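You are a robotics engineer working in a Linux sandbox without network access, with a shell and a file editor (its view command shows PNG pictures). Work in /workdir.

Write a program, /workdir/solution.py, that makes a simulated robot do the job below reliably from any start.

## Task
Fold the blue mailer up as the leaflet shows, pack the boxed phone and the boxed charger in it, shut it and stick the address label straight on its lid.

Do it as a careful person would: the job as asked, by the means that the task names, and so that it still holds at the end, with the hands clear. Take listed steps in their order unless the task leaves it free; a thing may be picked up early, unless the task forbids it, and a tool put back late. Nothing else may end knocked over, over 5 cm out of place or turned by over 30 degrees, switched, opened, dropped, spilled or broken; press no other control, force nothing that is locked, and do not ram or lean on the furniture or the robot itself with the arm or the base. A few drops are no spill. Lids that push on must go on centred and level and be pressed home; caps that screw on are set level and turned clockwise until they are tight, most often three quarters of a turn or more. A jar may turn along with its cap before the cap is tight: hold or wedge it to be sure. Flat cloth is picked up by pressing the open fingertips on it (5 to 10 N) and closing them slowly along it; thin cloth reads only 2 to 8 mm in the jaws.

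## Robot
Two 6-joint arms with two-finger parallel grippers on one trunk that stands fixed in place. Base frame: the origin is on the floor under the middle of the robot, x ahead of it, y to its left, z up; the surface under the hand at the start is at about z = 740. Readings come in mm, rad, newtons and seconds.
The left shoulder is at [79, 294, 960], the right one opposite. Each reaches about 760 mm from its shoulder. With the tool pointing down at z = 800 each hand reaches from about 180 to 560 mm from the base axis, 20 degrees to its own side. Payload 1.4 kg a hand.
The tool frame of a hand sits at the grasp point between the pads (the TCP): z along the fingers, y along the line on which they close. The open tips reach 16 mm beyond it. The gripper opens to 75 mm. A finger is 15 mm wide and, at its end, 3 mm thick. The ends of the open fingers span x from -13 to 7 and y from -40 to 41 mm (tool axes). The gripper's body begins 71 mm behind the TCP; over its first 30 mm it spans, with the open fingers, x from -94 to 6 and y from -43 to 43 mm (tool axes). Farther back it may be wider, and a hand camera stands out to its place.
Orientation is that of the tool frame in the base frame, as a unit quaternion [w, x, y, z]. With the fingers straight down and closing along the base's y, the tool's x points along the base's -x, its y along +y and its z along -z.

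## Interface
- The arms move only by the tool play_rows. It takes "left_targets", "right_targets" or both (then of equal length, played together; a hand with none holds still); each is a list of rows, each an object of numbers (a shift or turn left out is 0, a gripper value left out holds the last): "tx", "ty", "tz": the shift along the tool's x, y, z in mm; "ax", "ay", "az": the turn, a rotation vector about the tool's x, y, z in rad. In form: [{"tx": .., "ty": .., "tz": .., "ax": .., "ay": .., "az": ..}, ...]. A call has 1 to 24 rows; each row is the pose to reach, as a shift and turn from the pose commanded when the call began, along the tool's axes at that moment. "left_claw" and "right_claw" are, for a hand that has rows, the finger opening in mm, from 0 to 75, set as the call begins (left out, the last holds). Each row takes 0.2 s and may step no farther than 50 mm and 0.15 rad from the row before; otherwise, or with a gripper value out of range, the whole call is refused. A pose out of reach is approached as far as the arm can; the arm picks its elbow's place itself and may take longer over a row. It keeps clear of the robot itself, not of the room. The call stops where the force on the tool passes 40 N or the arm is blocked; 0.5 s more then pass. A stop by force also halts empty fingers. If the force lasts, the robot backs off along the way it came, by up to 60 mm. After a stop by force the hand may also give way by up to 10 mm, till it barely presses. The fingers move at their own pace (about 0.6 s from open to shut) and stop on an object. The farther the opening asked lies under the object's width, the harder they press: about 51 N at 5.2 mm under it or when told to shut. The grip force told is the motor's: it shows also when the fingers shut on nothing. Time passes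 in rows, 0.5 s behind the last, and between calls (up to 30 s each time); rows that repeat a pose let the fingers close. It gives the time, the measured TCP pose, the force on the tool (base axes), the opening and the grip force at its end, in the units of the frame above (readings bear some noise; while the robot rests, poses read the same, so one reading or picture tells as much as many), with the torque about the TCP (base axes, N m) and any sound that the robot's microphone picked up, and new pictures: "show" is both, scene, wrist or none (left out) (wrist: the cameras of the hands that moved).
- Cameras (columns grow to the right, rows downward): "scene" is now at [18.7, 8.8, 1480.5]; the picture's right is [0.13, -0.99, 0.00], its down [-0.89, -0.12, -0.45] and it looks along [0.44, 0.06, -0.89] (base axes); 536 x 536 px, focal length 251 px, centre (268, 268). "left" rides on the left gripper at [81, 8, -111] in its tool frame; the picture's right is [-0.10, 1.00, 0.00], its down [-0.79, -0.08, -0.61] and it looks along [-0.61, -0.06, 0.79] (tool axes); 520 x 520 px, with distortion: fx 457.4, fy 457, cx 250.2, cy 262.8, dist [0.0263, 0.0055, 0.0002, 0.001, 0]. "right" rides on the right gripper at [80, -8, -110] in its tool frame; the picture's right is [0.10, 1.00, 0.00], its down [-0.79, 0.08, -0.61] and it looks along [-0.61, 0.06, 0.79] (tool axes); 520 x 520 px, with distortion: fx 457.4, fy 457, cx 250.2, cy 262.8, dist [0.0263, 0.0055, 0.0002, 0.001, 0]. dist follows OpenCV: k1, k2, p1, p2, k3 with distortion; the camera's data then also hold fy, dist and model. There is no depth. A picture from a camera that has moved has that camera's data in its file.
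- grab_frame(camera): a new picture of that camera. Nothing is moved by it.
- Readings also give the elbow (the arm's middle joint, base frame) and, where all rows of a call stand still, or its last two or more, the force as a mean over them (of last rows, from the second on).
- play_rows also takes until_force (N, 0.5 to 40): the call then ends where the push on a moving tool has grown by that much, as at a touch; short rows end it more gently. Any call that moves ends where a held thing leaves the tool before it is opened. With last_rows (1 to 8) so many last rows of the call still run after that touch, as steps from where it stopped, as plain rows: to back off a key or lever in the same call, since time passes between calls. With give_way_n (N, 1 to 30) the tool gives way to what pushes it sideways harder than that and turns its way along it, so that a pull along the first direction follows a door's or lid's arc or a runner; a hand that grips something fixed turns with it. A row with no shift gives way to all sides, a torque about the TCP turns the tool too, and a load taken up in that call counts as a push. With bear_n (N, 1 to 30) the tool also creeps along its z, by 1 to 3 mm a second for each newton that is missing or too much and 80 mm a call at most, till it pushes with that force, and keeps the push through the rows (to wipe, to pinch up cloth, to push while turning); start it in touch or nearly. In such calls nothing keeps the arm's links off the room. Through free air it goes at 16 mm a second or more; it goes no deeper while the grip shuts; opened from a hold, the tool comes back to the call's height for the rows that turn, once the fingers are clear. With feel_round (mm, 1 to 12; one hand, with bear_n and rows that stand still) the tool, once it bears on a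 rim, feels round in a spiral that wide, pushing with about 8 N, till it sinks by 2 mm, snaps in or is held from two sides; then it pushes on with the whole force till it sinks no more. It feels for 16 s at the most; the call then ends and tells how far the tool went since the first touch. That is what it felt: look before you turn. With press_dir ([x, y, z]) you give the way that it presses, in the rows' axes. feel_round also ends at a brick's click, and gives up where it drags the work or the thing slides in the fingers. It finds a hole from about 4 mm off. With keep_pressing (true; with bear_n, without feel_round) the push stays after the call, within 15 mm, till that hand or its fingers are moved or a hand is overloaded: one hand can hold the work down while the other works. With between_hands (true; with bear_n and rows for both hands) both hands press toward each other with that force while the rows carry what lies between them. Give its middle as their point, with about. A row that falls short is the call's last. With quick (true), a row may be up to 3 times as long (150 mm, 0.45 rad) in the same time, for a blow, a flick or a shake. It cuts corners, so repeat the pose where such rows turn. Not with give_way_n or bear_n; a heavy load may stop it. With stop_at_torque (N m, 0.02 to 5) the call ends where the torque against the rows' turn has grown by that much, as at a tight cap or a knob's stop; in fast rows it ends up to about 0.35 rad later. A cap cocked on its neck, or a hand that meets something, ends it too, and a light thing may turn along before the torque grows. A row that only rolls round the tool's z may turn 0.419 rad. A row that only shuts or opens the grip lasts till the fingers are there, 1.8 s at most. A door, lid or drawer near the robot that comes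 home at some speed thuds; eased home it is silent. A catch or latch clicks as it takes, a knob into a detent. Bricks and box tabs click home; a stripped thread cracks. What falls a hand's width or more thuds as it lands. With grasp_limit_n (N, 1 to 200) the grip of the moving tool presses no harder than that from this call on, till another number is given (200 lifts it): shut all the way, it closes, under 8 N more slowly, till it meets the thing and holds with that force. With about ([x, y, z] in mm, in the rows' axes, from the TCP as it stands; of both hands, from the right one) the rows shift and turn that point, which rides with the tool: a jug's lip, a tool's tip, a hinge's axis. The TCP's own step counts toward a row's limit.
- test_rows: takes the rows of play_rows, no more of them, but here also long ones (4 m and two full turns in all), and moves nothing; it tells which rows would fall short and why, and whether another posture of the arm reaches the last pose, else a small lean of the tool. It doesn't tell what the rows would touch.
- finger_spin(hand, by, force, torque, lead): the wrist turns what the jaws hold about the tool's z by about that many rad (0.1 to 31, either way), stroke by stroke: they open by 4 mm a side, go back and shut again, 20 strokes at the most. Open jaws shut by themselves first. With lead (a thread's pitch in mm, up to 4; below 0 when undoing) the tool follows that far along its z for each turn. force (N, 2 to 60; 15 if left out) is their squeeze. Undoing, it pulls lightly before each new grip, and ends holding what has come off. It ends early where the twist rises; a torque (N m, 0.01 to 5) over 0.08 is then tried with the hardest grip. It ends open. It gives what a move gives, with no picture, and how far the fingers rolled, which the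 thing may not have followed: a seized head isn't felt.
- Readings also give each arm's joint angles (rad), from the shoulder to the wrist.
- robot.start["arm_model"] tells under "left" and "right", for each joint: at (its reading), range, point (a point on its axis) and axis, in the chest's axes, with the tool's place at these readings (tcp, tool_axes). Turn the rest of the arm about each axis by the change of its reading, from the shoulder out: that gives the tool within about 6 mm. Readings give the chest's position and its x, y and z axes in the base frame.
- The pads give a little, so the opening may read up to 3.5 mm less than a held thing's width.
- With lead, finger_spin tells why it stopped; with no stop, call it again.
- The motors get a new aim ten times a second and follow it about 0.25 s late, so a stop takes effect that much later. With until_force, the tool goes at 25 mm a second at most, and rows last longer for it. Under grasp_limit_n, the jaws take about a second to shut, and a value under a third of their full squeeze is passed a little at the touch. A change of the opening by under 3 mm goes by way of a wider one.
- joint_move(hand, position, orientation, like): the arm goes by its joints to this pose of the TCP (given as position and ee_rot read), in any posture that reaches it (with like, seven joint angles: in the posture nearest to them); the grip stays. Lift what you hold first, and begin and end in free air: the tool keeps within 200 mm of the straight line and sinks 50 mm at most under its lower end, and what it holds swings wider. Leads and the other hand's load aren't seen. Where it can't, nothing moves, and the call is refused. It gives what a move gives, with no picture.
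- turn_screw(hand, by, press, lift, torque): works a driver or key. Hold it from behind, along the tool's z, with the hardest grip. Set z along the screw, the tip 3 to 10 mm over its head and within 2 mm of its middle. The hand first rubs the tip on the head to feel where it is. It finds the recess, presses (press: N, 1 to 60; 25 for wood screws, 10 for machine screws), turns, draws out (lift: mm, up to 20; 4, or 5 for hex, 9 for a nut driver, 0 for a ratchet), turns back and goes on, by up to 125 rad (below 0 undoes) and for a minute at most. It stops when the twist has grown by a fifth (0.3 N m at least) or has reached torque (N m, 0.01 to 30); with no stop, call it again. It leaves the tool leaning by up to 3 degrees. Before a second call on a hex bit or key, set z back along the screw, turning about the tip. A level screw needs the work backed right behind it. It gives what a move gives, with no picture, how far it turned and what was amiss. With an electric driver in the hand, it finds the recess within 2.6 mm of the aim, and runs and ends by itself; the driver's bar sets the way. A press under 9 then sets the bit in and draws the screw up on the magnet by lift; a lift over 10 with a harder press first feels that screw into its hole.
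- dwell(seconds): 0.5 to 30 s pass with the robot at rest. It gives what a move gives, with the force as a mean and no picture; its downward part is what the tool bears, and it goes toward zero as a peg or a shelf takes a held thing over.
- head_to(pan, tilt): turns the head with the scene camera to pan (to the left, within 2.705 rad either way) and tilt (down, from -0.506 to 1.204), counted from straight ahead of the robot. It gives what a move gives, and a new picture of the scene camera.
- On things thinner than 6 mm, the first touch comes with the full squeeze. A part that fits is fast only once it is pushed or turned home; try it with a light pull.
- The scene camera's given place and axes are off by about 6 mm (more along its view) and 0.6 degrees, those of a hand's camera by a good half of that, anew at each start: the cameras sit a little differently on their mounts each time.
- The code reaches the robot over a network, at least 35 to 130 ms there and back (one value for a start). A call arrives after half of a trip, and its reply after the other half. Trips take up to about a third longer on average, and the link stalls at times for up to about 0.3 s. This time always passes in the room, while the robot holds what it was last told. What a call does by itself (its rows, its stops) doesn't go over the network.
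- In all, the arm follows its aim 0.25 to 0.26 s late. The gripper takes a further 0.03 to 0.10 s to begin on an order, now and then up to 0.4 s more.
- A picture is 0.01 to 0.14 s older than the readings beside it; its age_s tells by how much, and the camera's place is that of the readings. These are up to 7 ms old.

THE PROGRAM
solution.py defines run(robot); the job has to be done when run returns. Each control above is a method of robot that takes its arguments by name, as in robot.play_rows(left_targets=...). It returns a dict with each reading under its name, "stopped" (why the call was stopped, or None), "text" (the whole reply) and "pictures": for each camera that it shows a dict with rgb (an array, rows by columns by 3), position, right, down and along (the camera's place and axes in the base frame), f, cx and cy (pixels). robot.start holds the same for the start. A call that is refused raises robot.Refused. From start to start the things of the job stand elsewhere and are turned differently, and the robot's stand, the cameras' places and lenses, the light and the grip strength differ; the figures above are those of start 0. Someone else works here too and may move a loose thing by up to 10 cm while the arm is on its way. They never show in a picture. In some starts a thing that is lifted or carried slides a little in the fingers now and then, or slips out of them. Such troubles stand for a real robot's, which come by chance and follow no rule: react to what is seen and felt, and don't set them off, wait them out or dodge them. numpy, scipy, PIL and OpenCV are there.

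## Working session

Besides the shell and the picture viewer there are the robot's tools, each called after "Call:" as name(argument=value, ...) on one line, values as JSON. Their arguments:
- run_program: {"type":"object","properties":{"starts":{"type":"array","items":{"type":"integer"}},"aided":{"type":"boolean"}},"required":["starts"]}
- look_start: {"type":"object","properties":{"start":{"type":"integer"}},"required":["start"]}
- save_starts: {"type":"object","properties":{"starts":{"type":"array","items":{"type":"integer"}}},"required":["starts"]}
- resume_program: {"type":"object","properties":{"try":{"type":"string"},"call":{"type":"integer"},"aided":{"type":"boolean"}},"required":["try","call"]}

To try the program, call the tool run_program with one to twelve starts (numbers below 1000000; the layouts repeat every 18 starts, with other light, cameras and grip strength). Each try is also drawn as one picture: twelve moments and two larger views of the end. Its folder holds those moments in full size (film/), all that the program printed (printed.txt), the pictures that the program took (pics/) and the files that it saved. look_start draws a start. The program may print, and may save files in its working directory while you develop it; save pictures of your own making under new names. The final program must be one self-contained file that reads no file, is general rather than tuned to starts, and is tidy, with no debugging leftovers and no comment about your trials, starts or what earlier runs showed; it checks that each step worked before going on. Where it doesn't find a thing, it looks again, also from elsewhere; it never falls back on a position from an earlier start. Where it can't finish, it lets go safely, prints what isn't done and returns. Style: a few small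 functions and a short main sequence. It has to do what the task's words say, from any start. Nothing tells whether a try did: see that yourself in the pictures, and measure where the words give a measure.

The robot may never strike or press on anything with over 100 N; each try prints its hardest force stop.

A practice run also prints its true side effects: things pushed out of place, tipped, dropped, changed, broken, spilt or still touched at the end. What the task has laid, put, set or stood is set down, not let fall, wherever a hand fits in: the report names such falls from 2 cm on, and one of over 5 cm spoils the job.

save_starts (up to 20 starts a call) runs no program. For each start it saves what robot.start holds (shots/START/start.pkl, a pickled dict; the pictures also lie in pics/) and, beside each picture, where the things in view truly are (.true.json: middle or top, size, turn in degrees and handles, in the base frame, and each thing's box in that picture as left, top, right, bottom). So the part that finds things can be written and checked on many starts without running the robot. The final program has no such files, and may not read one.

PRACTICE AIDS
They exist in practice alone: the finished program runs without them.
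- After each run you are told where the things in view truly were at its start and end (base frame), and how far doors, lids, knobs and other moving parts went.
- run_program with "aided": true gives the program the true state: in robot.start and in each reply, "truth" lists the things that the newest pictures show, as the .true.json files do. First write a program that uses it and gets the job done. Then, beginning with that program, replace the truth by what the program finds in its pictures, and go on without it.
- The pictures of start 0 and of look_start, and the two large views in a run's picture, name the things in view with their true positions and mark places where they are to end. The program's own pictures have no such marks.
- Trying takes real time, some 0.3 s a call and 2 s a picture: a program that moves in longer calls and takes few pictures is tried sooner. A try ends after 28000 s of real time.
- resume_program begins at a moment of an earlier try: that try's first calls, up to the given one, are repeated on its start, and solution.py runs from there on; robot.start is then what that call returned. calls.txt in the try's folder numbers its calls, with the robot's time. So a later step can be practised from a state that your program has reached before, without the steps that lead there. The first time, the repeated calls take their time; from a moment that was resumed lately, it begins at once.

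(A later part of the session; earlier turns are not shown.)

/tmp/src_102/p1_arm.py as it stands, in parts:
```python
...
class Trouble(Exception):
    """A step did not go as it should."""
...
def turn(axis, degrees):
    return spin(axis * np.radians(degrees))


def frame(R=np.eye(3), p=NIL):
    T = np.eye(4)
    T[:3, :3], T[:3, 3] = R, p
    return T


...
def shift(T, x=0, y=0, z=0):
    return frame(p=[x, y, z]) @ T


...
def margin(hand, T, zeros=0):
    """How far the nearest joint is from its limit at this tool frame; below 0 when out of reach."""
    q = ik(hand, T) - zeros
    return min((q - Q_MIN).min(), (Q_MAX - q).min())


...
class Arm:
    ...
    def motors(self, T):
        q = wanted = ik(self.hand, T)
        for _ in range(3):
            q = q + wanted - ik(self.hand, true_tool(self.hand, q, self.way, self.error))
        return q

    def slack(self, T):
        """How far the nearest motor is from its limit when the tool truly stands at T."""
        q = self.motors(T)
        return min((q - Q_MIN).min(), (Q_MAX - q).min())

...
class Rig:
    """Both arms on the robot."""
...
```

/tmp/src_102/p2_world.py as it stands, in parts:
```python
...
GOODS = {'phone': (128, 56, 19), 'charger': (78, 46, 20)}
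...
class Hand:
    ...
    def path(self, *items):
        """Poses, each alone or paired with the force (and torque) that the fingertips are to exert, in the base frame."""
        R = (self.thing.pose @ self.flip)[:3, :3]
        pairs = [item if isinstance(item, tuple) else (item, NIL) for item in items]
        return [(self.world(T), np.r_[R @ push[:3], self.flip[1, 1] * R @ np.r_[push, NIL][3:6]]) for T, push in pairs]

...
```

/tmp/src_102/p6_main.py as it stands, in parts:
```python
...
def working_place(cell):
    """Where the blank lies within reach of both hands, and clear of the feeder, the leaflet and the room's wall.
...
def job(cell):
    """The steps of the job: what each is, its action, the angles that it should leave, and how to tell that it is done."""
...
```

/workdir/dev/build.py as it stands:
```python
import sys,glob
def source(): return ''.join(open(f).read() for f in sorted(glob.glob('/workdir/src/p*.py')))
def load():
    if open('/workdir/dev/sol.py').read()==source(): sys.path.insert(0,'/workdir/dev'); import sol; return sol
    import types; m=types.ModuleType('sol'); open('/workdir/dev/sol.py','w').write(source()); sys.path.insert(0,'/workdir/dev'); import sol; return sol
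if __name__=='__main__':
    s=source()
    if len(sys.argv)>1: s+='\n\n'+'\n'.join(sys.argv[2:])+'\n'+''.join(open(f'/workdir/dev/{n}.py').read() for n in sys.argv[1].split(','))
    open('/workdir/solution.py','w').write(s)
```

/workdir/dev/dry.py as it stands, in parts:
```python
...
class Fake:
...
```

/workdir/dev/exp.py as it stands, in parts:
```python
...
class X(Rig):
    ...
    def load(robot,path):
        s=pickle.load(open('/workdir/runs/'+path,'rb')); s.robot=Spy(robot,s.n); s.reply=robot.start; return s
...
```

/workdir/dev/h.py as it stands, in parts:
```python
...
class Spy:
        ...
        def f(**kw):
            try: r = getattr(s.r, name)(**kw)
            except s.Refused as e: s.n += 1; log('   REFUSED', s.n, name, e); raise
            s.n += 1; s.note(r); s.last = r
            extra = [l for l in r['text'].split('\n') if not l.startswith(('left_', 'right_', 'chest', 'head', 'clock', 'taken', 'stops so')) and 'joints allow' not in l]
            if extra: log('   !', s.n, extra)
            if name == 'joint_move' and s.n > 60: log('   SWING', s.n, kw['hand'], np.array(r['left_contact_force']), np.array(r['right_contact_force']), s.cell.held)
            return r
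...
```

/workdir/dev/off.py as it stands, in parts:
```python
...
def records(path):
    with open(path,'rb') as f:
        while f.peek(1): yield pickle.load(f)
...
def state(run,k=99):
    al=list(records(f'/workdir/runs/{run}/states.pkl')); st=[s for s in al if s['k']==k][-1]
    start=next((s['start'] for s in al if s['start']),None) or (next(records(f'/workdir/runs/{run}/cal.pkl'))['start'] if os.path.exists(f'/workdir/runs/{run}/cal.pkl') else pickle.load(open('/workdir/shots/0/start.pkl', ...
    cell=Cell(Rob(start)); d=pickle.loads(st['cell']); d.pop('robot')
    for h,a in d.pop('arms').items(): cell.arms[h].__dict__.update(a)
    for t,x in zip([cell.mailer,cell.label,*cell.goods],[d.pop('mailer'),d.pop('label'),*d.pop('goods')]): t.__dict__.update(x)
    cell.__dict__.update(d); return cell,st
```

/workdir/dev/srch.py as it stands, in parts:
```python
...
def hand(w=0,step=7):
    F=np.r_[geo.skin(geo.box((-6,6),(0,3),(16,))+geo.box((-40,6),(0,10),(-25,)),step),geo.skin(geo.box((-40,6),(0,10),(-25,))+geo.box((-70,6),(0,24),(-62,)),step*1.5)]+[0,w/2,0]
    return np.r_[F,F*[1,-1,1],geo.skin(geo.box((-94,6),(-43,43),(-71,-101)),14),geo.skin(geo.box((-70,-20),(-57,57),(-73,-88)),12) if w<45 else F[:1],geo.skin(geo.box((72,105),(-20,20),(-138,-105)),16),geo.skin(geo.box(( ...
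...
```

```bash
cd /workdir; cat src/p5_pack.py
```

```text
# ---------------------------------------------------------------- the goods

def footprint(good):
    """Balls that fill a boxed good, in its own frame."""
    length, width, height = good.size
    return np.array([[x, y, height / 2, 16] for x in np.linspace(13 - length / 2, length / 2 - 13, 5) for y in (13 - width / 2, width / 2 - 13)])


def grasps(good):
    return [at([0, 0, 4 + abs(lean) / 10], turn(Z, yaw) @ tilt(0, lean)) for lean in (0, 10, -10, 20, -20) for yaw in (0, 180)]


def best_grasp(cell, good, pose):
    """The ease and the tool frame of the best grasp of a good that lies at pose."""
    def ease(T):
        return min(space.ease([shift(pose @ T, z=z) for z in (20, 90)]), 10,
                   space.ease([shift(packed_pose(cell.place, good, -90 * np.sign(T[0, 0])) @ T, z=z) for z in (20, 70)], fixed=True))

    space = Space(cell, 'right', 75, without=good)
    space.other = space.other + 1000 * np.r_[Y, 0]
    return max(((ease(T) - k / 4, T) for k, T in enumerate(grasps(good))), key=lambda option: option[0])


def free_spot(cell, good):
    """The nearest pose at which a good is out of the way of the work and easy to pick up; None if it lies so already."""
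    def clear(blocks, pose):
        return clearance(blocks, np.c_[apply(pose, balls[:, :3]), balls[:, 3]]).min()

    balls, about = footprint(good), stack(cell.blocks(without=good)[3:])
    work = stack([block(blend(cell.mailer.pose, cell.place, t) @ T, *bounds, 45)
                  for t in (0, .5, 1) for T, bounds in zip(folded(cell.angles).values(), BOUNDS)])
    here = min(clear(about, good.pose), 0) - 2
    steps = sorted(((x, y) for x in range(-300, 301, 30) for y in range(-300, 61, 30)), key=lambda step: np.hypot(*step))
    for less, (x, y) in product((0, 15, 30), steps):
        pose, spare = shift(good.pose, x, y), 10 * bool(x or y)
        if (clear(work, pose) > spare - less and pose[0, 3] > cell.front + 50 + spare and clear(about, pose) > 2 * spare - 5 - less / 2
                and all(clear(about, blend(good.pose, pose, t)) > here - less / 4 for t in np.arange(.1, 1, .1))
                and best_grasp(cell, good, pose)[0] > spare / 2 - less / 6):
            return pose if spare else None
    return None


def slide_good(cell, good, target):
    """Drag a good over the table to the pose target, with a fingertip on its top."""
    space, options = Space(cell, 'right', 0, without=good), []
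    for lean, yaw in product((0, -15, 15, -30), range(0, 360, 45)):
        T = at([0, 0, good.size[2] + abs(lean) / 10], turn(Z, yaw) @ tilt(0, lean))
        options.append((min(space.ease([shift(pose @ T, z=z) for pose in (good.pose, target) for z in (25, 60)]), 12) - abs(lean) / 10, T))
    hand, T, way = Hand(cell, 'right', thing=good), max(options, key=lambda option: option[0])[1], inv(good.pose) @ target
    good.sure = False
    hand.travel(shift(T, z=30), 28)
    hand.press(T, -7 * Z)
    push = 3 * way[:3, 3] / np.linalg.norm(way[:3, 3]) - 7 * Z
    hand.go((blend(T, way @ T, .1), push), (way @ T, push), step=10)
    hand.lift()
    good.pose = target


def in_the_way(cell):
    """The goods that had better lie elsewhere, the outermost first, and where."""
    spots = [(good, free_spot(cell, good)) for good in sorted(cell.goods, key=lambda good: good.pose[1, 3]) if not good.placed]
    return [(good, spot) for good, spot in spots if spot is not None]


def make_room(cell):
    """Slide the goods to where they are out of the way and easy to pick up."""
    if in_the_way(cell):
        for good in cell.goods:
            good.sure = good.placed
        look(cell)
        for _ in range(3):
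            for good, spot in in_the_way(cell)[:1]:
                slide_good(cell, good, spot)
                look(cell)


def set_down(cell, good, T, pose):
    """Carry a good that is held by grasp T over the box's walls to a pose, and set it down there."""
    hand, weight = Hand(cell, 'right', thing=Thing(good.name, pose=pose)), good.size[0] / 60 * Z
    hand.travel(shift(T, z=815 - pose[2, 3]), force=weight, without=good)
    hand.go((shift(T, z=10), weight), step=15, settle=True)
    hand.go((shift(T, z=-1), -2 * Z), step=3)
    hand.arm.load = hand.arm.load[:0]
    hand.go(T, jaws=good.size[1] + 9, hold=3)
    hand.go(shift(T, z=820 - pose[2, 3]), step=25)


def pack(cell, good):
    """Pick a good up by its sides and set it down in the box; if that fails on the way, put it back."""
    def holding():
        return abs(hand.arm.width - good.size[1]) < 5

    release(cell)
    make_room(cell)
    park(cell, 'left')
    hand, balls, good.sure = Hand(cell, 'right', thing=good), footprint(good), False
    for _ in range(3):
        T = best_grasp(cell, good, good.pose)[1]
        hand.travel(aim_camera('right', 10 * Z, T[:3, :3], 240), 75)
        if find_closely(cell, good, 'right') < 15:
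            break
    hand.travel(shift(T, z=30), 75)
    hand.go(T, step=10, settle=True)
    hand.go(T, jaws=0, grip=32, hold=5)
    if not holding():
        raise Trouble(f'the {good.name} is not in the fingers')
    hand.go((shift(T, z=25), good.size[0] / 60 * Z), step=12)
    hand.arm.load = np.c_[apply(inv(T), balls[:, :3]), balls[:, 3]]
    try:
        set_down(cell, good, T, packed_pose(cell.mailer.pose, good, -90 * np.sign(T[0, 0])))
    except Trouble:
        if holding():
            set_down(cell, good, T, good.pose)
        raise


# ---------------------------------------------------------------- the label

FREE = 64       # how much of the label hangs from the fingers


def at_label(x, z, gape, yaw, lean):
    """The tool frame, in the label's frame, with the lower fingertip x beyond the label's near edge and z above it."""
    return at([x - LABEL[0] / 2, 0, z], tilt(yaw, -lean), np.sign(yaw) * gape / 2)


def over_lid(x, z, yaw, lean, gape=0):
    """The tool frame, in the mailer's frame, with the far fingertip x beyond the lid's middle and z above the lid."""
    return at([x, LABEL_SPOT, LID_TOP + z], tilt(yaw, -lean), -np.sign(yaw) * gape / 2)


def label_plan(cell):
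    """The hand's yaw and lean for the label, and the nearest pose of the box at which the hand can lay it so."""
    space, options = Space(cell, 'left', 26, without=cell.label), []
    space.other = space.other - 1000 * np.r_[Y, 0]
    for yaw, lean in ((yaw, lean) for lean in (45, 38, 30) for yaw in (-90, 90)):
        pick = space.ease([cell.label.pose @ at_label(x, z, 26, yaw, lean) for x, z in ((-25, 40), (-12, -12), (45, 75))])
        for y, turned in ((y, turned) for y in range(0, 181, 30) for turned in (0, -10, -20, -30)):
            pose = shift(cell.mailer.pose, y=y) @ frame(turn(Z, turned))
            lay = min(100 * margin('left', pose @ over_lid(*spot, yaw, angle), space.arm.error[:6]) - 4
                      for *spot, angle in ((-4, 80, lean), (-24, 5, lean), (-24, 5, -6), (0, 0, 0)))
            room = (np.linalg.norm((pose - cell.feeder)[:2, 3]) - 250) / 3
            cost = (45 - lean) / 4 + y / 60 + abs(turned) / 8 + 2 * bool(y or turned)
            options.append((min(pick, lay, room, 10) - cost, yaw, lean, pose))
    return max(options, key=lambda option: option[0])[1:]


def take_label(cell, yaw, lean):
    """Pinch the label by its overhang and peel it off the feeder."""
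    def edge(x, z, gape=0):
        return at_label(x, z, gape, yaw, lean)

    hand = Hand(cell, 'left', thing=cell.label)
    for _ in range(3):
        hand.travel(aim_camera('left', -10 * X, tilt(yaw, -lean / 2), 210), 75)
        if find_closely(cell, cell.label, 'left') < 15:
            break
    hand.travel(edge(-25, 40, 26), 26)
    hand.go(edge(-12, -4, 26), step=15, settle=True)
    hand.go(edge(-5, -12, 26), edge(7, -12, 26), step=5, settle=True)
    hand.go(edge(7, -7, 26), edge(10.5, 3, 26), step=4, settle=True)
    for gape in (14, 6, 0):
        hand.go(edge(10.5, 3, gape), jaws=gape, hold=3 * (gape == 0))
    hand.go(edge(14, 15), edge(24, 35), edge(34, 55), edge(45, 75), edge(40, 100), step=6)


def lay_label(cell, yaw, lean):
    """Touch the label's far end to the lid, lay the rest down behind it, and draw the fingers off it."""
    hand, slope = Hand(cell, 'left'), np.radians(92 - lean)
    x, z, end = LABEL[0] / 2 - FREE * np.cos(slope), FREE * np.sin(slope), LABEL[0] / 2 - FREE
    hand.arm.load = np.array([[side, 0, 16 + along, 14] for side in (-18, 18) for along in (10, 32, 54)], float)
    for _ in range(3):
        hand.travel(over_lid(x, z + 35, yaw, lean))
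        if not has_moved(cell, 'left'):
            break
    hand.arm.load = hand.arm.load[:0]
    hand.go(over_lid(x, z + 8, yaw, lean), step=10, settle=True)
    hand.go(over_lid(x, z, yaw, lean), over_lid(end + 12.2, z - 10, yaw, lean), step=3)
    hand.go(over_lid(end + 7, 25, yaw, lean), over_lid(end + 4.5, 14, yaw, lean), step=3)
    hand.go(over_lid(end + 5, 14, yaw, 20), over_lid(end + 7, 14, yaw, -4), step=8)
    hand.go(over_lid(end + 7, 14, yaw, -6, 8), jaws=8)
    for gape in (18, 30, 42):
        hand.go((over_lid(end + 9, 0, yaw, -6, gape), [-2, 0, -8, 0, 4 * gape, 0]), jaws=gape)
    hand.lift(25)


def stick_label(cell):
    release(cell)
    yaw, lean, pose = label_plan(cell)
    if gap(pose, cell.mailer.pose) @ [1, 100] > 5:
        slide_mailer(cell, pose)
        look(cell)
    park(cell, 'right')
    cell.label.sure = False
    take_label(cell, yaw, lean)
    lay_label(cell, yaw, lean)
    press_label(cell, yaw)


def press_label(cell, yaw):
    """Press the label down all over with both fingertips, pushing the lid a little toward the front."""
    hand, push = Hand(cell, 'left'), np.array([-4, 0, -13])
    for gape, y in product((12, 39, 66), (0, 20, -20)):
        T = shift(over_lid(0, 0, yaw, 0), y=y)
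        hand.go(shift(T, z=16), jaws=gape, step=12, hold=1)
        hand.go(shift(T, z=-1), (T, .3 * push), (T, push), step=4, hold=2)
        hand.go(hand.pose, shift(hand.pose, z=16), step=8)
```

```bash
cd /workdir; cat > /tmp/e.py <<'E'
import sys; sys.path.insert(0,'/workdir/dev'); from sub import sub
sub(1,'''    def command(self, T, wrench):''','''    def check_reach(self, T, leeway):
        if margin(self.hand, T) < -leeway and self.slack(T) < -leeway:
            raise Trouble(f'a pose lies beyond the {self.hand} arm')

    def command(self, T, wrench):''')
sub(1,'''        if min(margin(hand, T) for hand, path in paths.items() for T, _ in path) < -.15:
            raise Trouble('a pose lies beyond the arm')
''','''        for arm in arms:
            for T, _ in paths[arm.hand]:
                arm.check_reach(T, .15)
''')
sub(2,'''    if margin(hand, T) < -.05:
        raise Trouble(f'a pose lies beyond the {hand} arm')
''','''    arm.check_reach(T, .05)
''')
E
python3 /tmp/e.py; cat dev/routes.py
```

```text
"""routes.py RUNDIR...: replay each step from its recorded state with a perfect robot; report routes that pass close to things"""
import sys; sys.path.insert(0,'/workdir/dev')
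from off import *
import traceback,collections
src=open('/workdir/dev/dry.py').read(); exec(src[src.index('class Fake'):src.index('import traceback')])
PN=[n if isinstance(n,str) else n[0]+'LR'[n[1]<0] for n in PANELS]
OUT=collections.defaultdict(list); _move=Rig.move; cur=[]
def move(cell,paths,**kw):
    if sys._getframe(1).f_code.co_name=='travel':
        for h,p in paths.items():
            w0=cell.arms[h].width; w1=w0 if kw.get('jaws') is None else kw['jaws']; qs=[cell.arms[h].goal]+[T for T,_ in p]
            for i,(A,B) in enumerate(zip(qs,qs[1:])):
                for t in (0,.33,.67,1): cur.append((ik(h,A)*(1-t)+t*ik(h,B),np.interp(i+t,[0,3],[w0,w1])))
    _move(cell,paths,**kw)
Rig.move=move; _travel=S.travel
def travel(cell,hand,T,jaws=None,force=NIL,without=None):
    cur.clear(); b=stack(cell.blocks(without)); b[2]=0*b[2]; other=cell.arms[OTHER[hand]].shape
    names=['table','plate','pole','wallL','wallR','leaflet']+['feeder','label']*(without is not cell.label)+[g.name for g in cell.goods if g is not without and not g.placed]+PN+['other']
    _travel(cell,hand,T,jaws,force,without); R=[]
    for q,w in cur:
        B=cell.arms[hand].balls(q,w); R.append(np.r_[clearance(b,B),(cdist(B[:,:3],other[:,:3])-B[:,3:]-other[:,3]).min()])
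    R=np.array(R); who=[f for f in traceback.extract_stack() if f.name not in('travel','approach','<lambda>')][-1].name
    for n,lo,a,z in zip(names,R.min(0),R[0],R[-1]):
        if lo<min(6,min(a,z)-3): OUT[k,who,hand[0],n].append(f'{tag}:{lo:.0f}')
S.travel=travel
def look(cell,doubt=()):
    free=[hand for hand in SIDE if not cell.held or hand!=cell.held[0]]
    for hand in sorted(free,key=lambda hand:cell.arms[hand].goal[2,3]): S.stand_by(cell,hand)
S.track=lambda cell,views,doubt=():(cell.mailer.pose,cell.angles)
S.has_moved=lambda *a:False; S.look=look; S.approach=lambda h,T,j:h.travel(T,j); S.find_closely=lambda *a:0; S.View=lambda *a:None
mv=Rig.play
def play(cell,a,*p,**o):
    if o.get('right_claw')==0 and o.get('grasp_limit_n')==32: o['right_claw']=GOODS['phone' if k==11 else 'charger'][1]
    mv(cell,a,**o)
Rig.play=play
for run in sys.argv[1:]:
    tag=run.split('start')[-1]; ks=[s['k'] for s in records(f'/workdir/runs/{run}/states.pkl')]
    for k in ks[:-1]:
        if os.environ.get('K') and str(k) not in os.environ['K'].split(','): continue
        c,_=state(run,k); r=Fake(0); r.start=c.robot.start; r.cell=c; c.robot=r; r.w={h:a.width for h,a in c.arms.items()}; r.T={h:a.aim for h,a in c.arms.items()}
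        for a in c.arms.values(): a.sure=True
        what,action,aims,done=list(job(c))[k]
        if done(): continue
        try:
            line_up(c); action(); c.angles.update(aims)
            if what.startswith('pack'): action.args[1].placed=True
            look(c)
        except Trouble as e: OUT[k,'TROUBLE',str(e),''].append(tag)
for key,v in sorted(OUT.items()): print(*key,len(v),*v[:7])
```

```bash
cd /workdir/dev; cat > reach.py <<'E'
"""reach.py RUNDIR...: reach checks of each step at the corners of the allowed working place"""
import sys; sys.path.insert(0,'/workdir/dev')
from off import *
import traceback,collections
OUT=collections.defaultdict(list)
def note(arm,T,lee):
    m=margin(arm.hand,T)
    if m>.25: return
    s=arm.slack(T)
    if s<-.02 or max(m,s)<-lee:
        who=[f for f in traceback.extract_stack() if f.name not in('travel','approach','<lambda>','note','move','go','press','follow','lift')][-1]
        OUT[k,f'{who.name}:{who.lineno}',arm.hand[0],'RAISE' if max(m,s)<-lee else 'short'].append(f'{tag}{corner}:{s:.2f}')
def move(cell,paths,lee=.15,**kw):
    for h,p in paths.items():
        a=cell.arms[h]
        for T,_ in p: note(a,T,lee)
        a.goal=p[-1][0]; a.q=a.motors(a.goal)
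        if kw.get('jaws') is not None: a.width=max(kw['jaws'],8) if kw['jaws'] not in(43,52) else 58
        if kw.get('grip')==32: a.width=GOODS['phone' if k==11 else 'charger'][1]
    cell.heard='click'
Rig.move=move
def travel(cell,hand,T,jaws=None,**kw): move(cell,{hand:[(T,0)]},.05,jaws=jaws)
S.travel=travel
S.track=lambda cell,views,doubt=():(cell.mailer.pose,cell.angles)
S.has_moved=lambda *a:False; S.look=lambda *a,**k:None; S.stand_by=lambda *a:None; S.make_room=lambda *a:None; S.approach=lambda h,T,j:h.travel(T,j); S.find_closely=lambda *a:0; S.View=lambda *a:None
for run in sys.argv[1:]:
    tag=run.split('start')[-1]; ks=[s['k'] for s in records(f'/workdir/runs/{run}/states.pkl')]
    for k in ks[:-1]:
        if k in (0,11,12,18): continue
        for sx,sy,sw in ((1,1,1),(1,1,-1),(1,-1,1),(1,-1,-1),(-1,1,1),(-1,-1,-1)):
            c,_=state(run,k); place=working_place(c); corner=''.join('+-'[s<0] for s in(sx,sy,sw))
            c.mailer.pose=shift(place,sx*np.clip(place[0,3]-310,8,14),22*sy)@frame(turn(Z,6.5*sw))
            what,action,aims,done=list(job(c))[k]
            try: action()
            except Trouble as e: OUT[k,'TROUBLE',str(e),''].append(tag)
for key,v in sorted(OUT.items()):
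    v=list(dict((x.split(':')[0],x) for x in v[::-1]).values()); print(*key,len(v),*v[:6])
E
python3 -c "import build; build.load()"
(time python3 reach.py 102_start163 102_start164 102_start168 102_start169 102_start170 102_start171 102_start172 100_start108 100_start111 > /tmp/a.txt 2>&1) 2>&1 | grep real & python3 reach.py 102_start174 102_start176 102_start177 102_start185 101_start148 100_start119 100_start125 101_start157 101_start160 > /tmp/b.txt 2>&1; wait; cat /tmp/a.txt /tmp/b.txt | sort -n | cut -c1-150
```

```text
real	5m39.519s
```

```bash
cd /workdir/dev; wc /tmp/a.txt /tmp/b.txt; cat > /tmp/t.py <<'E'
import sys; sys.argv=sys.argv[:1]; sys.path.insert(0,'/workdir/dev')
import routes
from routes import *
routes.k=8; routes.tag='166'
c,_=state('102_start166',8); r=Fake(0); r.start=c.robot.start; r.cell=c; c.robot=r; r.w={h:a.width for h,a in c.arms.items()}; r.T={h:a.aim for h,a in c.arms.items()}
for a in c.arms.values(): a.sure=True
what,action,aims,done=list(job(c))[8]
action(); print('ok',r.n,dict(OUT))
E
python3 /tmp/t.py; cd ..; python3 dev/build.py; wc solution.py; python3 -m pyflakes solution.py 2>&1 | head; cat src/p3_see.py
```

```text
0 0 0 /tmp/a.txt
0 0 0 /tmp/b.txt
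0 0 0 total
ok 25 {}
 1900 12890 94412 solution.py
python3.13: No module named pyflakes


# ---------------------------------------------------------------- pictures

def camera_frame(picture):
    axes = np.transpose([picture['right'], picture['down'], picture['along']])
    return frame(Rotation.from_matrix(axes).as_matrix(), picture['position'])


def project(picture, points):
    """The pixels of points that are given in the camera's frame."""
    flat = points[..., :2] / np.maximum(points[..., 2:], 1)
    r2 = np.minimum((flat ** 2).sum(-1, keepdims=True), 4)
    k1, k2, p1, p2, k3 = picture.get('dist', np.zeros(5))
    bent = flat * (1 + r2 * (k1 + r2 * (k2 + r2 * k3)) + 2 * flat @ [[p2], [p1]]) + r2 * [p2, p1]
    return bent * [picture['f'], picture.get('fy', picture['f'])] + [picture['cx'], picture['cy']]


def sample(image, pixels):
    return cv2.remap(image, pixels.astype(np.float32), None, cv2.INTER_LINEAR)


def hues(rgb):
    """How blue and how green each pixel is, whatever its brightness."""
    red, green, blue = np.moveaxis(np.log(rgb + 3), -1, 0)
    return blue - red, green - (blue + red) / 2


def table_tint(picture):
    """The hues that the table has in this camera."""
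    grid = np.stack(np.meshgrid(np.arange(150, 700, 8), np.arange(-450, 450, 8), TABLE), -1)[:, :, 0]
    blue, green = hues(sample(picture['rgb'].astype(np.float32), project(picture, apply(inv(camera_frame(picture)), grid))))
    tan = (np.abs(blue + .6) < .25) & (np.abs(green - .07) < .12)
    return (np.median(blue[tan]), np.median(green[tan])) if tan.sum() > 50 else (-.58, .07)


def outline_points():
    """Points round both faces of every panel: the panel, the point, its outward normal, and whose crease it lies on (or 0)."""
    rows = []
    for k, (name, (*_, outline)) in enumerate(PANELS.items()):
        for a, b in zip(outline, np.roll(outline, -1, 0)):
            length = np.linalg.norm(b - a)
            crease = sum(j for j, (other, (parent, point, way, _)) in enumerate(PANELS.items())
                         if name in (other, parent) and np.abs((np.array([a, b]) - point[:2]) @ way[:2]).max() < .1)
            count = round(length / 6)
            rows += [(k, np.r_[a + (b - a) * (i + .5) / count, z], np.r_[a[1] - b[1], b[0] - a[0], 0] / length, crease)
                     for i in range(count) for z in (0, 3)]
    return map(np.array, zip(*rows))


EDGE_PANEL, EDGE_POINT, EDGE_NORMAL, EDGE_CREASE = outline_points()


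def panel_frames(angles):
    return np.array(list(folded(angles).values()))


def carried(frames, points):
    return np.einsum('nij,nj->ni', frames[:, :3, :3], points) + frames[:, :3, 3]


def visible_edges(frames, angles, eye):
    """Which outline points an eye sees, the way in which the blue ends at each, and how plain that edge should be."""
    back = np.linalg.inv(frames)
    eyes = back[:, :3, :3] @ eye + back[:, :3, 3]
    sight = eyes[EDGE_PANEL] - EDGE_POINT
    sight /= np.linalg.norm(sight, axis=1, keepdims=True)
    face, free = Z * np.sign(EDGE_POINT[:, 2:] - 1.5), EDGE_CREASE == 0
    facing, cut = (sight * face).sum(1) > .2, free & ((sight * EDGE_NORMAL).sum(1) > .4)
    bent = np.r_[90, [angles[name] for name in list(PANELS)[1:]]][EDGE_CREASE] > 25
    seen = np.flatnonzero(bent & (facing | cut))
    local = back[:, :3, :3] @ carried(frames[EDGE_PANEL[seen]], EDGE_POINT[seen]).T + back[:, :3, 3:]
    t = (1.5 - local[:, 2]) / (eyes[:, 2:] - local[:, 2] + 1e-9)
    hit = (local + t[:, None] * (eyes[:, :, None] - local))[:, :2]
    crossed = ((hit > BOUNDS[:, 0, :2, None] - 1) & (hit < BOUNDS[:, 1, :2, None] + 1)).all(1)
    crossed[EDGE_PANEL[seen], np.arange(len(seen))] = False
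    hidden, backed = (crossed & (t > .008) & (t < 1)).any(0), (crossed & (t < .008)).any(0)
    plain = np.where(facing[seen], cut[seen] | free[seen] & ~backed, backed)
    return seen[~hidden], np.where(facing[:, None], EDGE_NORMAL, -face)[seen][~hidden], .1 + .9 * plain[~hidden]


class View:
    """A new picture, sorted by colour, with what it takes to tell where its camera truly was."""

    def __init__(self, cell, name):
        self.name, self.picture = name, cell.robot.grab_frame(camera=name)['pictures'][name]
        self.given, start = camera_frame(self.picture), cell.robot.start
        if name in SIDE:
            self.mount = inv(read_tool(start, name)) @ camera_frame(start['pictures'][name])
            self.q, self.way = ik(name, self.given @ inv(self.mount)), cell.arms[name].way
        self.camera = self.placed(cell.arms[name].error if name in SIDE else cell.scene_error)
        self.sort(*table_tint(start['pictures'][name]))

    def placed(self, error):
        if self.name in SIDE:
            return true_tool(self.name, self.q, self.way, error) @ twist(error[-6:]) @ self.mount
        return self.given @ twist(error)

    def sort(self, table_blue, table_green):
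        rgb = cv2.GaussianBlur(self.picture['rgb'].astype(np.float32), (0, 0), .7)
        blue, green = hues(rgb)
        blue, green, light = blue - table_blue, green - table_green, rgb.mean(-1)
        table, pale = (np.abs(blue) < .2) & (np.abs(green) < .1), (blue > .25) & (blue < .85)
        bright = light > (np.percentile(light[table], 60) if table.any() else 255)
        self.table, self.card, self.green, self.orange, self.white, dark = np.float32(
            [table, blue > .85, pale & (green > .035), (blue < .2) & (green < -.1), pale & bright & (green < .035), pale & ~bright & (green < .11)])
        self.arm = cv2.dilate(cv2.morphologyEx(dark, cv2.MORPH_OPEN, np.ones((4, 4))), np.ones((5, 5)))
        excess = rgb[..., 2] - rgb[..., 0] * np.exp(table_blue + .55)
        self.blue = np.float32(np.maximum(excess, excess / 5))

    def plan(self, image, T, count, grain):
        """An image laid out on the x-y plane of frame T, count points either way from its origin."""
        grid = np.stack([*np.mgrid[-count:count + 1, -count:count + 1][::-1] * grain, np.zeros((2 * count + 1,) * 2)], -1)
        return sample(image, project(self.picture, apply(inv(self.camera) @ T, grid)))

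    def match(self, image, solids, guess, reach, turns, grain):
        """The pose near guess at which some convex solids best cover what is positive in an image, and how well (up to 1)."""
        eye, rim = apply(inv(guess), self.camera[:3, 3]), int(np.ceil(8 / grain))
        shadows = [[(eye + (points - eye) * eye[2] / (eye[2] - points[:, 2:]))[:, :2] / grain
                    for points in (solid @ turn(Z, yaw).T for solid in solids)] for yaw in turns]
        half, steps = int(max(np.abs(np.vstack(shadow)).max() for shadow in shadows)) + rim + 1, int(reach / grain)
        plan, best = self.plan(image, guess, half + steps, grain), []
        for yaw, shadow in zip(turns, shadows):
            shape = np.zeros((2 * half + 1,) * 2, np.float32)
            for points in shadow:
                cv2.fillConvexPoly(shape, cv2.convexHull(np.int32((points + half) * 16)), 1, shift=4)
            shape = 2 * shape - cv2.dilate(shape, np.ones((2 * rim + 1,) * 2))
            _, score, _, spot = cv2.minMaxLoc(cv2.matchTemplate(plan, shape / np.abs(shape).sum(), cv2.TM_CCORR))
            best.append((guess @ frame(turn(Z, yaw), [*(np.array(spot) - steps) * grain, 0]), score))
        return max(best, key=lambda option: option[1])

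    def cover(self, T, angles):
        """How much more card than table is seen where the mailer would be at T, in units of 200 square mm."""
        shape = np.zeros(self.card.shape, np.uint8)
        for solid in panel_solids(angles):
            cv2.fillPoly(shape, [np.int32(project(self.picture, apply(T, solid)).clip(-2000, 2000) * 16)], 1, shift=4)
        return cv2.mean(self.card - self.table, shape)[0] * cv2.countNonZero(shape) * (T[:3, 3] @ T[:3, 3]) / self.picture['f'] ** 2 / 200

    def reach(self, steps):
        """About so many pixels of the head camera, in those of this one."""
        return steps if self.name == 'scene' else 3 * steps - 2

    def edges(self, T, angles, reach):
        """Seek the card's edges within reach pixels of where they are with the mailer at T, in the camera's frame."""
        frames = panel_frames(angles)
        seen, away, plain = visible_edges(frames, angles, inv(T)[:3, 3])
        spot, outward, onward = (project(self.picture, carried((T @ frames)[EDGE_PANEL[seen]], EDGE_POINT[seen] + step))
                                 for step in (NIL, away, np.cross(EDGE_NORMAL[seen], Z)))
        across = (onward - spot)[:, ::-1] * [1, -1]
        across *= np.sign((across * (outward - spot)).sum(1, keepdims=True)) / (np.linalg.norm(across, axis=1, keepdims=True) + 1e-9)
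        keep = np.flatnonzero(((spot > 4) & (spot < len(self.blue) - 5)).all(1))
        if not len(keep):
            return Edges(self, seen[keep], spot[keep], across[keep], 0)
        offsets = np.arange(-reach - 2, reach + 3)
        line = spot[keep, None] + across[keep, None] * offsets[:, None]
        blue, card, arm = (sample(image, line) for image in (self.blue, self.card, self.arm))
        drop = blue[:, :-2] - blue[:, 2:]
        strength = np.maximum(drop, -drop / 2)[:, 1:-1] / (np.maximum(blue[:, :-4], blue[:, 4:]).clip(0) + 10)
        strength *= (card[:, :-4] > .5) & (arm[:, 2:-2] < .5) & (np.abs(drop[:, 1:-1]) >= np.abs([drop[:, :-2], drop[:, 2:]]).max(0))
        rows, peak = np.arange(len(keep)), (strength * (1 - np.abs(offsets[2:-2]) / (2 * reach + 1))).argmax(1)
        before, top, after = (drop[rows, peak + k] for k in range(3))
        offset = peak - reach + np.clip((after - before) / (2 * (2 * top - before - after) + 1e-9), -.5, .5)
        found = strength[rows, peak] > .15
        support = plain[keep] @ (np.minimum(strength[rows, peak] / .4, 1) - .45 * (arm[:, reach + 2] < .5))
        pixels = spot[keep] + across[keep] * offset[:, None]
        return Edges(self, seen[keep][found], pixels[found], across[keep][found], support)


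class Edges:
    """Outline points of the mailer, and the lines in one view on which they were found."""

    def __init__(self, view, seen, pixels, across, support):
        self.view, self.panels, self.points = view, EDGE_PANEL[seen], EDGE_POINT[seen]
        self.pixels, self.across, self.support = pixels, across, support

    def misses(self, frames):
        """By how many pixels the points miss their lines, with the panels at these frames before the camera."""
        return ((project(self.view.picture, carried(frames[self.panels], self.points)) - self.pixels) * self.across).sum(1)


def improve(misses, x, spread, weight, scale):
    """One robust Gauss-Newton step on x, which is expected to lie within spread of zero."""
    miss, step = misses(x), np.zeros(len(x))
    slopes = np.array([(misses(x + nudge) - miss) / .01 for nudge in np.diag(.01 * spread)])
    for _ in range(6):
        weighted = slopes * weight / (1 + ((miss + step @ slopes) / scale) ** 2)
        step = -np.linalg.solve(weighted @ slopes.T + np.eye(len(x)), weighted @ miss + x / spread)
    return x + step * spread


# ---------------------------------------------------------------- finding things

CAMERA_SPREAD = np.array([1, 1, 1, .002, .002, .002])


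def panel_solids(angles):
    return [apply(T, np.c_[outline, np.full(len(outline), 2)]) for T, (*_, outline) in zip(folded(angles).values(), PANELS.values())]


def match_mailer(view, angles, guess, reach, turns):
    return view.match(view.card - view.table, panel_solids(angles), guess, reach, turns, 4)


def match_thing(view, thing, guess, reach, turns, grain):
    image = {'phone': view.green + view.white / 2 - view.table - view.card,
             'charger': view.white + view.orange - 2 * view.green - view.table - view.card,
             'label': 2 * cv2.morphologyEx(view.white, cv2.MORPH_CLOSE, np.ones((3, 3))) - 1}[thing.name]
    corners = np.array([[x, y, z] for x in (-.5, .5) for y in (-.5, .5) for z in (0, 1)]) * thing.size
    return view.match(image, [corners], guess, reach, turns, grain)


def find_thing(view, thing, guess, reach, turned):
    """The pose of a good or the label within reach of a guess, and how well it fits."""
    pose, _ = match_thing(view, thing, guess, reach, range(-turned, turned + 1, 10), 4)
    pose, _ = match_thing(view, thing, pose, 12, range(-12, 13, 3), 2)
    return match_thing(view, thing, pose, 4, range(-3, 4), 1 if view.name == 'scene' else .5)


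def find_closely(cell, thing, hand):
    """Find a thing anew with a hand's camera; returns how far it lies from where it was thought to be."""
    pose, score = find_thing(View(cell, hand), thing, thing.pose, 130, 40)
    if score < .4:
        raise Trouble(f'the {thing.name} is not where it was')
    moved, thing.pose = gap(pose, thing.pose) @ [1, 60], pose
    return moved


def find_room(cell, view):
    """Measure the table's corner, its front edge and the foot of the leaflet that stands across the corner."""
    middle = on_table(*cell.mailer.pose[:2, 3])
    plan = view.plan(view.table + view.card, middle, 130, 5) > .5
    plan = cv2.morphologyEx(cv2.morphologyEx(np.uint8(plan), cv2.MORPH_CLOSE, np.ones((3, 3))), cv2.MORPH_OPEN, np.ones((7, 7)))
    parts = cv2.connectedComponents(plan)[1]
    y, x = (np.array(np.nonzero(parts == parts[130, 130])) - 130) * 5 + middle[1::-1, 3:]
    left, right = np.percentile(x + y, 99.8), np.percentile(x - y, 99.8)
    cell.corner, cell.front = ((left + right) / 2, (left - right) / 2), np.percentile(x, 1)
    cell.leaflet = np.median([x[np.abs(y - cell.corner[1] - side) < 10].max() for side in range(-100, 101, 20)])


def packed_pose(box, good, yaw=90):
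    """Where a good is to lie in the box: the charger goes on top of the phone."""
    return box @ frame(turn(Z, yaw), [-3, 0, 3 + GOODS['phone'][2] * (good.name == 'charger')])


def places(cell, thing):
    """Where to seek a good or the label, its final place first: a pose, and how far off and how much turned it may lie."""
    box, near, far, y = cell.mailer.pose, cell.front - 30, cell.leaflet - 25, cell.corner[1]
    if thing is cell.label:
        return ([(box @ frame(p=[0, LABEL_SPOT, LID_TOP]), 60, 40)] * int(cell.angles['lid'] > 70)
                + [(shift(on_table(near + 200, y + 370), z=FEEDER_TOP), 160, 50)])
    return [(packed_pose(box, thing), 40, 30)] * (len(cell.seated) == 2) + [(on_table((near + far) / 2, y - 330), (far - near) / 2, 90)]


def find_loose(cell, view):
    """Find the goods and the label in a view from the head, unless they are known; returns those that are still missing."""
    for thing in (*cell.goods, cell.label):
        for place in places(cell, thing):
            pose, score = (None, 0) if thing.sure else find_thing(view, thing, *place)
            if score > .55:
                offset = apply(inv(cell.mailer.pose), pose[:3, 3])
                thing.pose, thing.sure, thing.placed = pose, True, len(cell.seated) == 2 and (np.abs(offset[:2]) < [45, 80]).all()
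    if cell.label.sure and not cell.label.placed:
        cell.feeder = cell.label.pose
    return [thing.name for thing in (*cell.goods, cell.label) if not thing.sure]


def seek(cell, find):
    """Look from the head, with the arms out of the way, and if need be with the head turned, until find misses nothing."""
    pan, dip = cell.robot.start['head pan, tilt']
    fold_away(cell, -1.2)
    view = View(cell, 'scene')
    missing = find(cell, view)
    if missing:
        for aside, up in ((-.4, 0), (.4, 0), (0, .25)):
            cell.robot.head_to(pan=pan + aside, tilt=dip - up)
            missing = missing and find(cell, View(cell, 'scene'))
        cell.robot.head_to(pan=pan, tilt=dip)
    fold_away(cell, 0)
    if missing:
        raise Trouble(f"the {' and the '.join(missing)} cannot be found")
    return view


def seek_closely(cell, thing):
    """Look for a thing that the head has not seen with a hand's camera, from above where it last lay."""
    if not thing.sure:
        hand = 'left' if thing is cell.label else 'right'
        space = Space(cell, hand, 75)
        poses = [aim_camera(hand, thing.pose[:3, 3], tilt(yaw * SIDE[hand], to_x, to_y * SIDE[hand]), 300)
                 for yaw, to_x, to_y in product((-20, 30, -70), (0, -20), (0, 20))]
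        travel(cell, hand, max(poses, key=lambda T: space.ease([T])), 75)
        find_closely(cell, thing, hand)
        thing.sure = True


def guesses(cell, name):
    """The angles to try for a panel in doubt; the three of a side wall go together, and the lid with its flap."""
    if name[0] == 'outer':
        return [{name: outer, ('top', name[1]): top, ('inner', name[1]): inner} for outer in range(0, 91, 6)
                for top, inner in ((0, 0), (0, 20), (0, 40), (20, 45), (40, 55), (45, 75))]
    if name == 'lid':
        return ([{name: lid, 'tuck': tuck} for lid in range(0, 93, 7) for tuck in (30, 50, 70, 88, 105)]
                + [{'back': back, name: 182 - back, 'tuck': back - 3} for back in (82, 85, 88, 91)])
    return [{name: angle} for angle in (range(82, 93, 3) if cell.seated and name in ENDS else range(-15, 125, 5))]


def track(cell, views, doubt=()):
    """The mailer's pose and angles that fit the views best; the angles in doubt are sought over their whole range."""
    def refine(start, angles, reaches):
        def state(x):
            pose = start @ frame(turn(Z, x[2]), [*x[:2], 0])
            cameras = [inv(view.camera @ twist(nudge)) @ pose for view, nudge in zip(views, x[len(own):].reshape(-1, 6))]
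            return pose, {name: angle + change for (name, angle), change in zip(angles.items(), x[3:])}, cameras

        def misses(x):
            _, now, cameras = state(x)
            frames = panel_frames(now)
            return np.concatenate([found.misses(T @ frames) for found, T in zip(edges, cameras)])

        own = [10, 10, 3] + [.01 if name in fixed else 10 if name in doubt else 3 if angle else .01 for name, angle in angles.items()]
        spread = np.r_[own, np.tile(CAMERA_SPREAD, len(views))]
        x = 0 * spread
        for reach in reaches:
            _, now, cameras = state(x)
            edges = [view.edges(T, now, view.reach(reach)) for view, T in zip(views, cameras)]
            x = improve(misses, x, spread, .3, reach / 2)
        return state(x)

    def likeness(cameras, angles):
        return sum(view.edges(T, angles, view.reach(2)).support + view.cover(T, angles) for view, T in zip(views, cameras))

    def fit(start):
        pose, angles, cameras = refine(start, cell.angles, (4, 3))
        for name in angles:
            hidden = name[0] == 'wing' and angles['lid'] > 20
            if name in doubt and not hidden and name not in fixed + ['tuck'] * ('lid' in doubt):
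                angles.update(max(guesses(cell, name), key=lambda guess: likeness(cameras, {**angles, **guess})))
        pose, angles, cameras = refine(pose, angles, (3, 2, 2))
        return likeness(cameras, angles) - 15 * (gap(pose, cell.mailer.pose)[0] > 8), pose, angles

    fixed = [(name, side) for name in SEATED for side in cell.seated]
    starts = [cell.mailer.pose, match_mailer(views[0], cell.angles, cell.mailer.pose, 120, range(-40, 41, 4))[0]]
    _, pose, angles = max(map(fit, starts[:1 + (gap(*starts) @ [1, 100] > 8)]), key=lambda option: option[0])
    return pose, {name: round(angle, 1) for name, angle in angles.items()}


def stand_by(cell, hand):
    """Take a hand to where its camera sees the mailer from the side, out of the other hand's way."""
    s, target, space = SIDE[hand], cell.mailer.pose[:3, 3] + [15, 0, 45], Space(cell, hand, 75)
    options = sorted(((yaw, to_x, to_y, far) for yaw in (-95, -80, -65, -45, -20, 10) for to_x in (0, -15, -30) for to_y in (22, 10, -5)
                      for far in (420, 360, 300)), key=lambda option: np.abs(np.subtract(option, (-95, 0, 22, 420))) @ [1, 1, 2, 1])
    poses = (aim_camera(hand, target, tilt(yaw * s, to_x, to_y * s), far) for yaw, to_x, to_y, far in options)
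    T = next((T for T in poses if space.ease([T]) > 8), cell.arms[hand].goal)
    if gap(T, cell.arms[hand].goal)[0] > 15 or cell.arms[hand].width < 70:
        travel(cell, hand, T, 75)


def look(cell, doubt=()):
    """Find the mailer and its angles anew, with the head's camera and those of the free hands, and whatever else has been handled."""
    free = [hand for hand in SIDE if not cell.held or hand != cell.held[0]]
    for hand in sorted(free, key=lambda hand: cell.arms[hand].goal[2, 3]):
        stand_by(cell, hand)
    cell.mailer.pose, cell.angles = track(cell, [View(cell, name) for name in ['scene', *free]], doubt)
    unsure = [thing for thing in (*cell.goods, cell.label) if not thing.sure]
    if unsure and not cell.held:
        for hand in SIDE:
            park(cell, hand)
        with suppress(Trouble):
            seek(cell, find_loose)
        for thing in unsure:
            seek_closely(cell, thing)


def has_moved(cell, hand):
    """Whether somebody has moved the mailer while a hand was on its way; each alarm makes the next one harder to raise."""
    pose = track(cell, [View(cell, 'scene'), View(cell, hand)])[0]
    moved = gap(pose, cell.mailer.pose) @ [1, 100] > 10 + cell.leeway
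    cell.leeway = cell.leeway + 6 if moved else max(cell.leeway - 2, 0)
    if moved:
        cell.mailer.pose = pose
    return moved


def approach(hand, T, jaws):
    """Go to a pose near the mailer, and make sure that it is still there."""
    hand.travel(T, jaws)
    if not hand.cell.held and has_moved(hand.cell, hand.name):
        raise Trouble('the mailer has moved')


# ---------------------------------------------------------------- calibration

def calibration_poses(cell, hand, count=10):
    """Poses of a hand over the working place, as unlike as can be, from which its camera sees much of the flat blank."""
    start, s, chance = cell.robot.start, SIDE[hand], np.random.default_rng(0)
    mount, space = inv(read_tool(start, hand)) @ camera_frame(start['pictures'][hand]), Space(cell, hand, 75)
    outline, good = apply(cell.mailer.pose, EDGE_POINT[EDGE_CREASE == 0][::2]), []
    for yaw, to_x, to_y, x, y, z in chance.uniform([-100, -30, -15, -100, -100, 70], [100, 20, 45, 100, 200, 190], (700, 6)):
        T = at(apply(cell.place, [x, y * s, z]), tilt(yaw * s, to_x, to_y * s))
        u, v = project(start['pictures'][hand], apply(inv(T @ mount), outline)).T
        shown = ((np.abs(u - 260) < np.where(v < 190, 240, 90)) & (v > 20) & (v < 390)).sum()
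        if shown > 50 and margin(hand, T) > .15 and space.room(ik(hand, T)).min() > 20:
            good.append((shown, T))
    poses = [T for _, T in sorted(good, key=lambda option: -option[0])[:max(40, len(good) // 2)]]
    joints, chosen = np.array([ik(hand, T) for T in poses]) * [2, 2, 2, 1.5, 1.5, 1], [0]
    while len(chosen) < count:
        chosen.append(cdist(joints, joints[chosen]).min(1).argmax())
    return sorted((poses[k] for k in chosen), key=lambda T: ik(hand, T)[5])


def settle_view(view, T, reaches):
    """Move one view's camera until the flat blank's outline fits; returns the edges and their median miss."""
    flat, x = dict.fromkeys(PANELS, 0), np.zeros(6)
    frames = panel_frames(flat)
    for reach in reaches:
        edges = view.edges(twist(x) @ T, flat, reach)
        x = improve(lambda x: edges.misses(twist(x) @ T @ frames), x, 20 * CAMERA_SPREAD, .2, max(1, reach / 4))
    return edges, np.median(np.abs(np.r_[edges.misses(twist(x) @ T @ frames), 9]))


def calibrate(cell, views):
    """Fit the arms' errors, the head camera's and the blank's pose to views of the flat blank."""
    def state(x):
        errors = dict(zip(('left', 'right', 'scene', 'blank'), np.split(x, np.cumsum([len(ERROR_SPREAD)] * 2 + [6]))))
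        errors.update({hand: errors[hand] + ERROR_MEAN for hand in SIDE})
        return errors, start @ frame(turn(Z, x[-1]), [*x[-3:-1], 0])

    def misses(x):
        errors, pose = state(x)
        return np.concatenate([found.misses(inv(found.view.placed(errors[found.view.name])) @ pose @ frames) for found in edges])

    start, frames = cell.mailer.pose, panel_frames({})
    spread = np.r_[ERROR_SPREAD, ERROR_SPREAD, 4, 4, 6, .008, .008, .008, 10, 10, 2] + 1e-9
    x = 0 * spread
    fits = [settle_view(view, inv(view.camera) @ match_mailer(view, {}, start, 60, range(-9, 10, 3))[0],
                        (3, 2, 2) if view.name == 'scene' else (20, 12, 8, 5, 3)) for view in views]
    for scales in ((30, 6, 2), (1.5, 1)):
        edges = [found for found, miss in fits if miss < .6 and len(found.pixels) > 30]
        weight = np.concatenate([np.full(len(found.pixels), (30 if found.view.name == 'scene' else 8) / len(found.pixels)) for found in edges])
        for scale in scales:
            x = improve(misses, x, spread, weight, scale)
        errors, pose = state(x)
        fits = [settle_view(view, inv(view.placed(errors[view.name])) @ pose, (2, 2) if view.name == 'scene' else (6, 3, 3)) for view in views]
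    cell.mailer.pose, cell.scene_error = pose, errors['scene']
    for hand, arm in cell.arms.items():
        arm.error = errors[hand]
        arm.goal = true_tool(hand, arm.goal_q, arm.way, arm.error)
```

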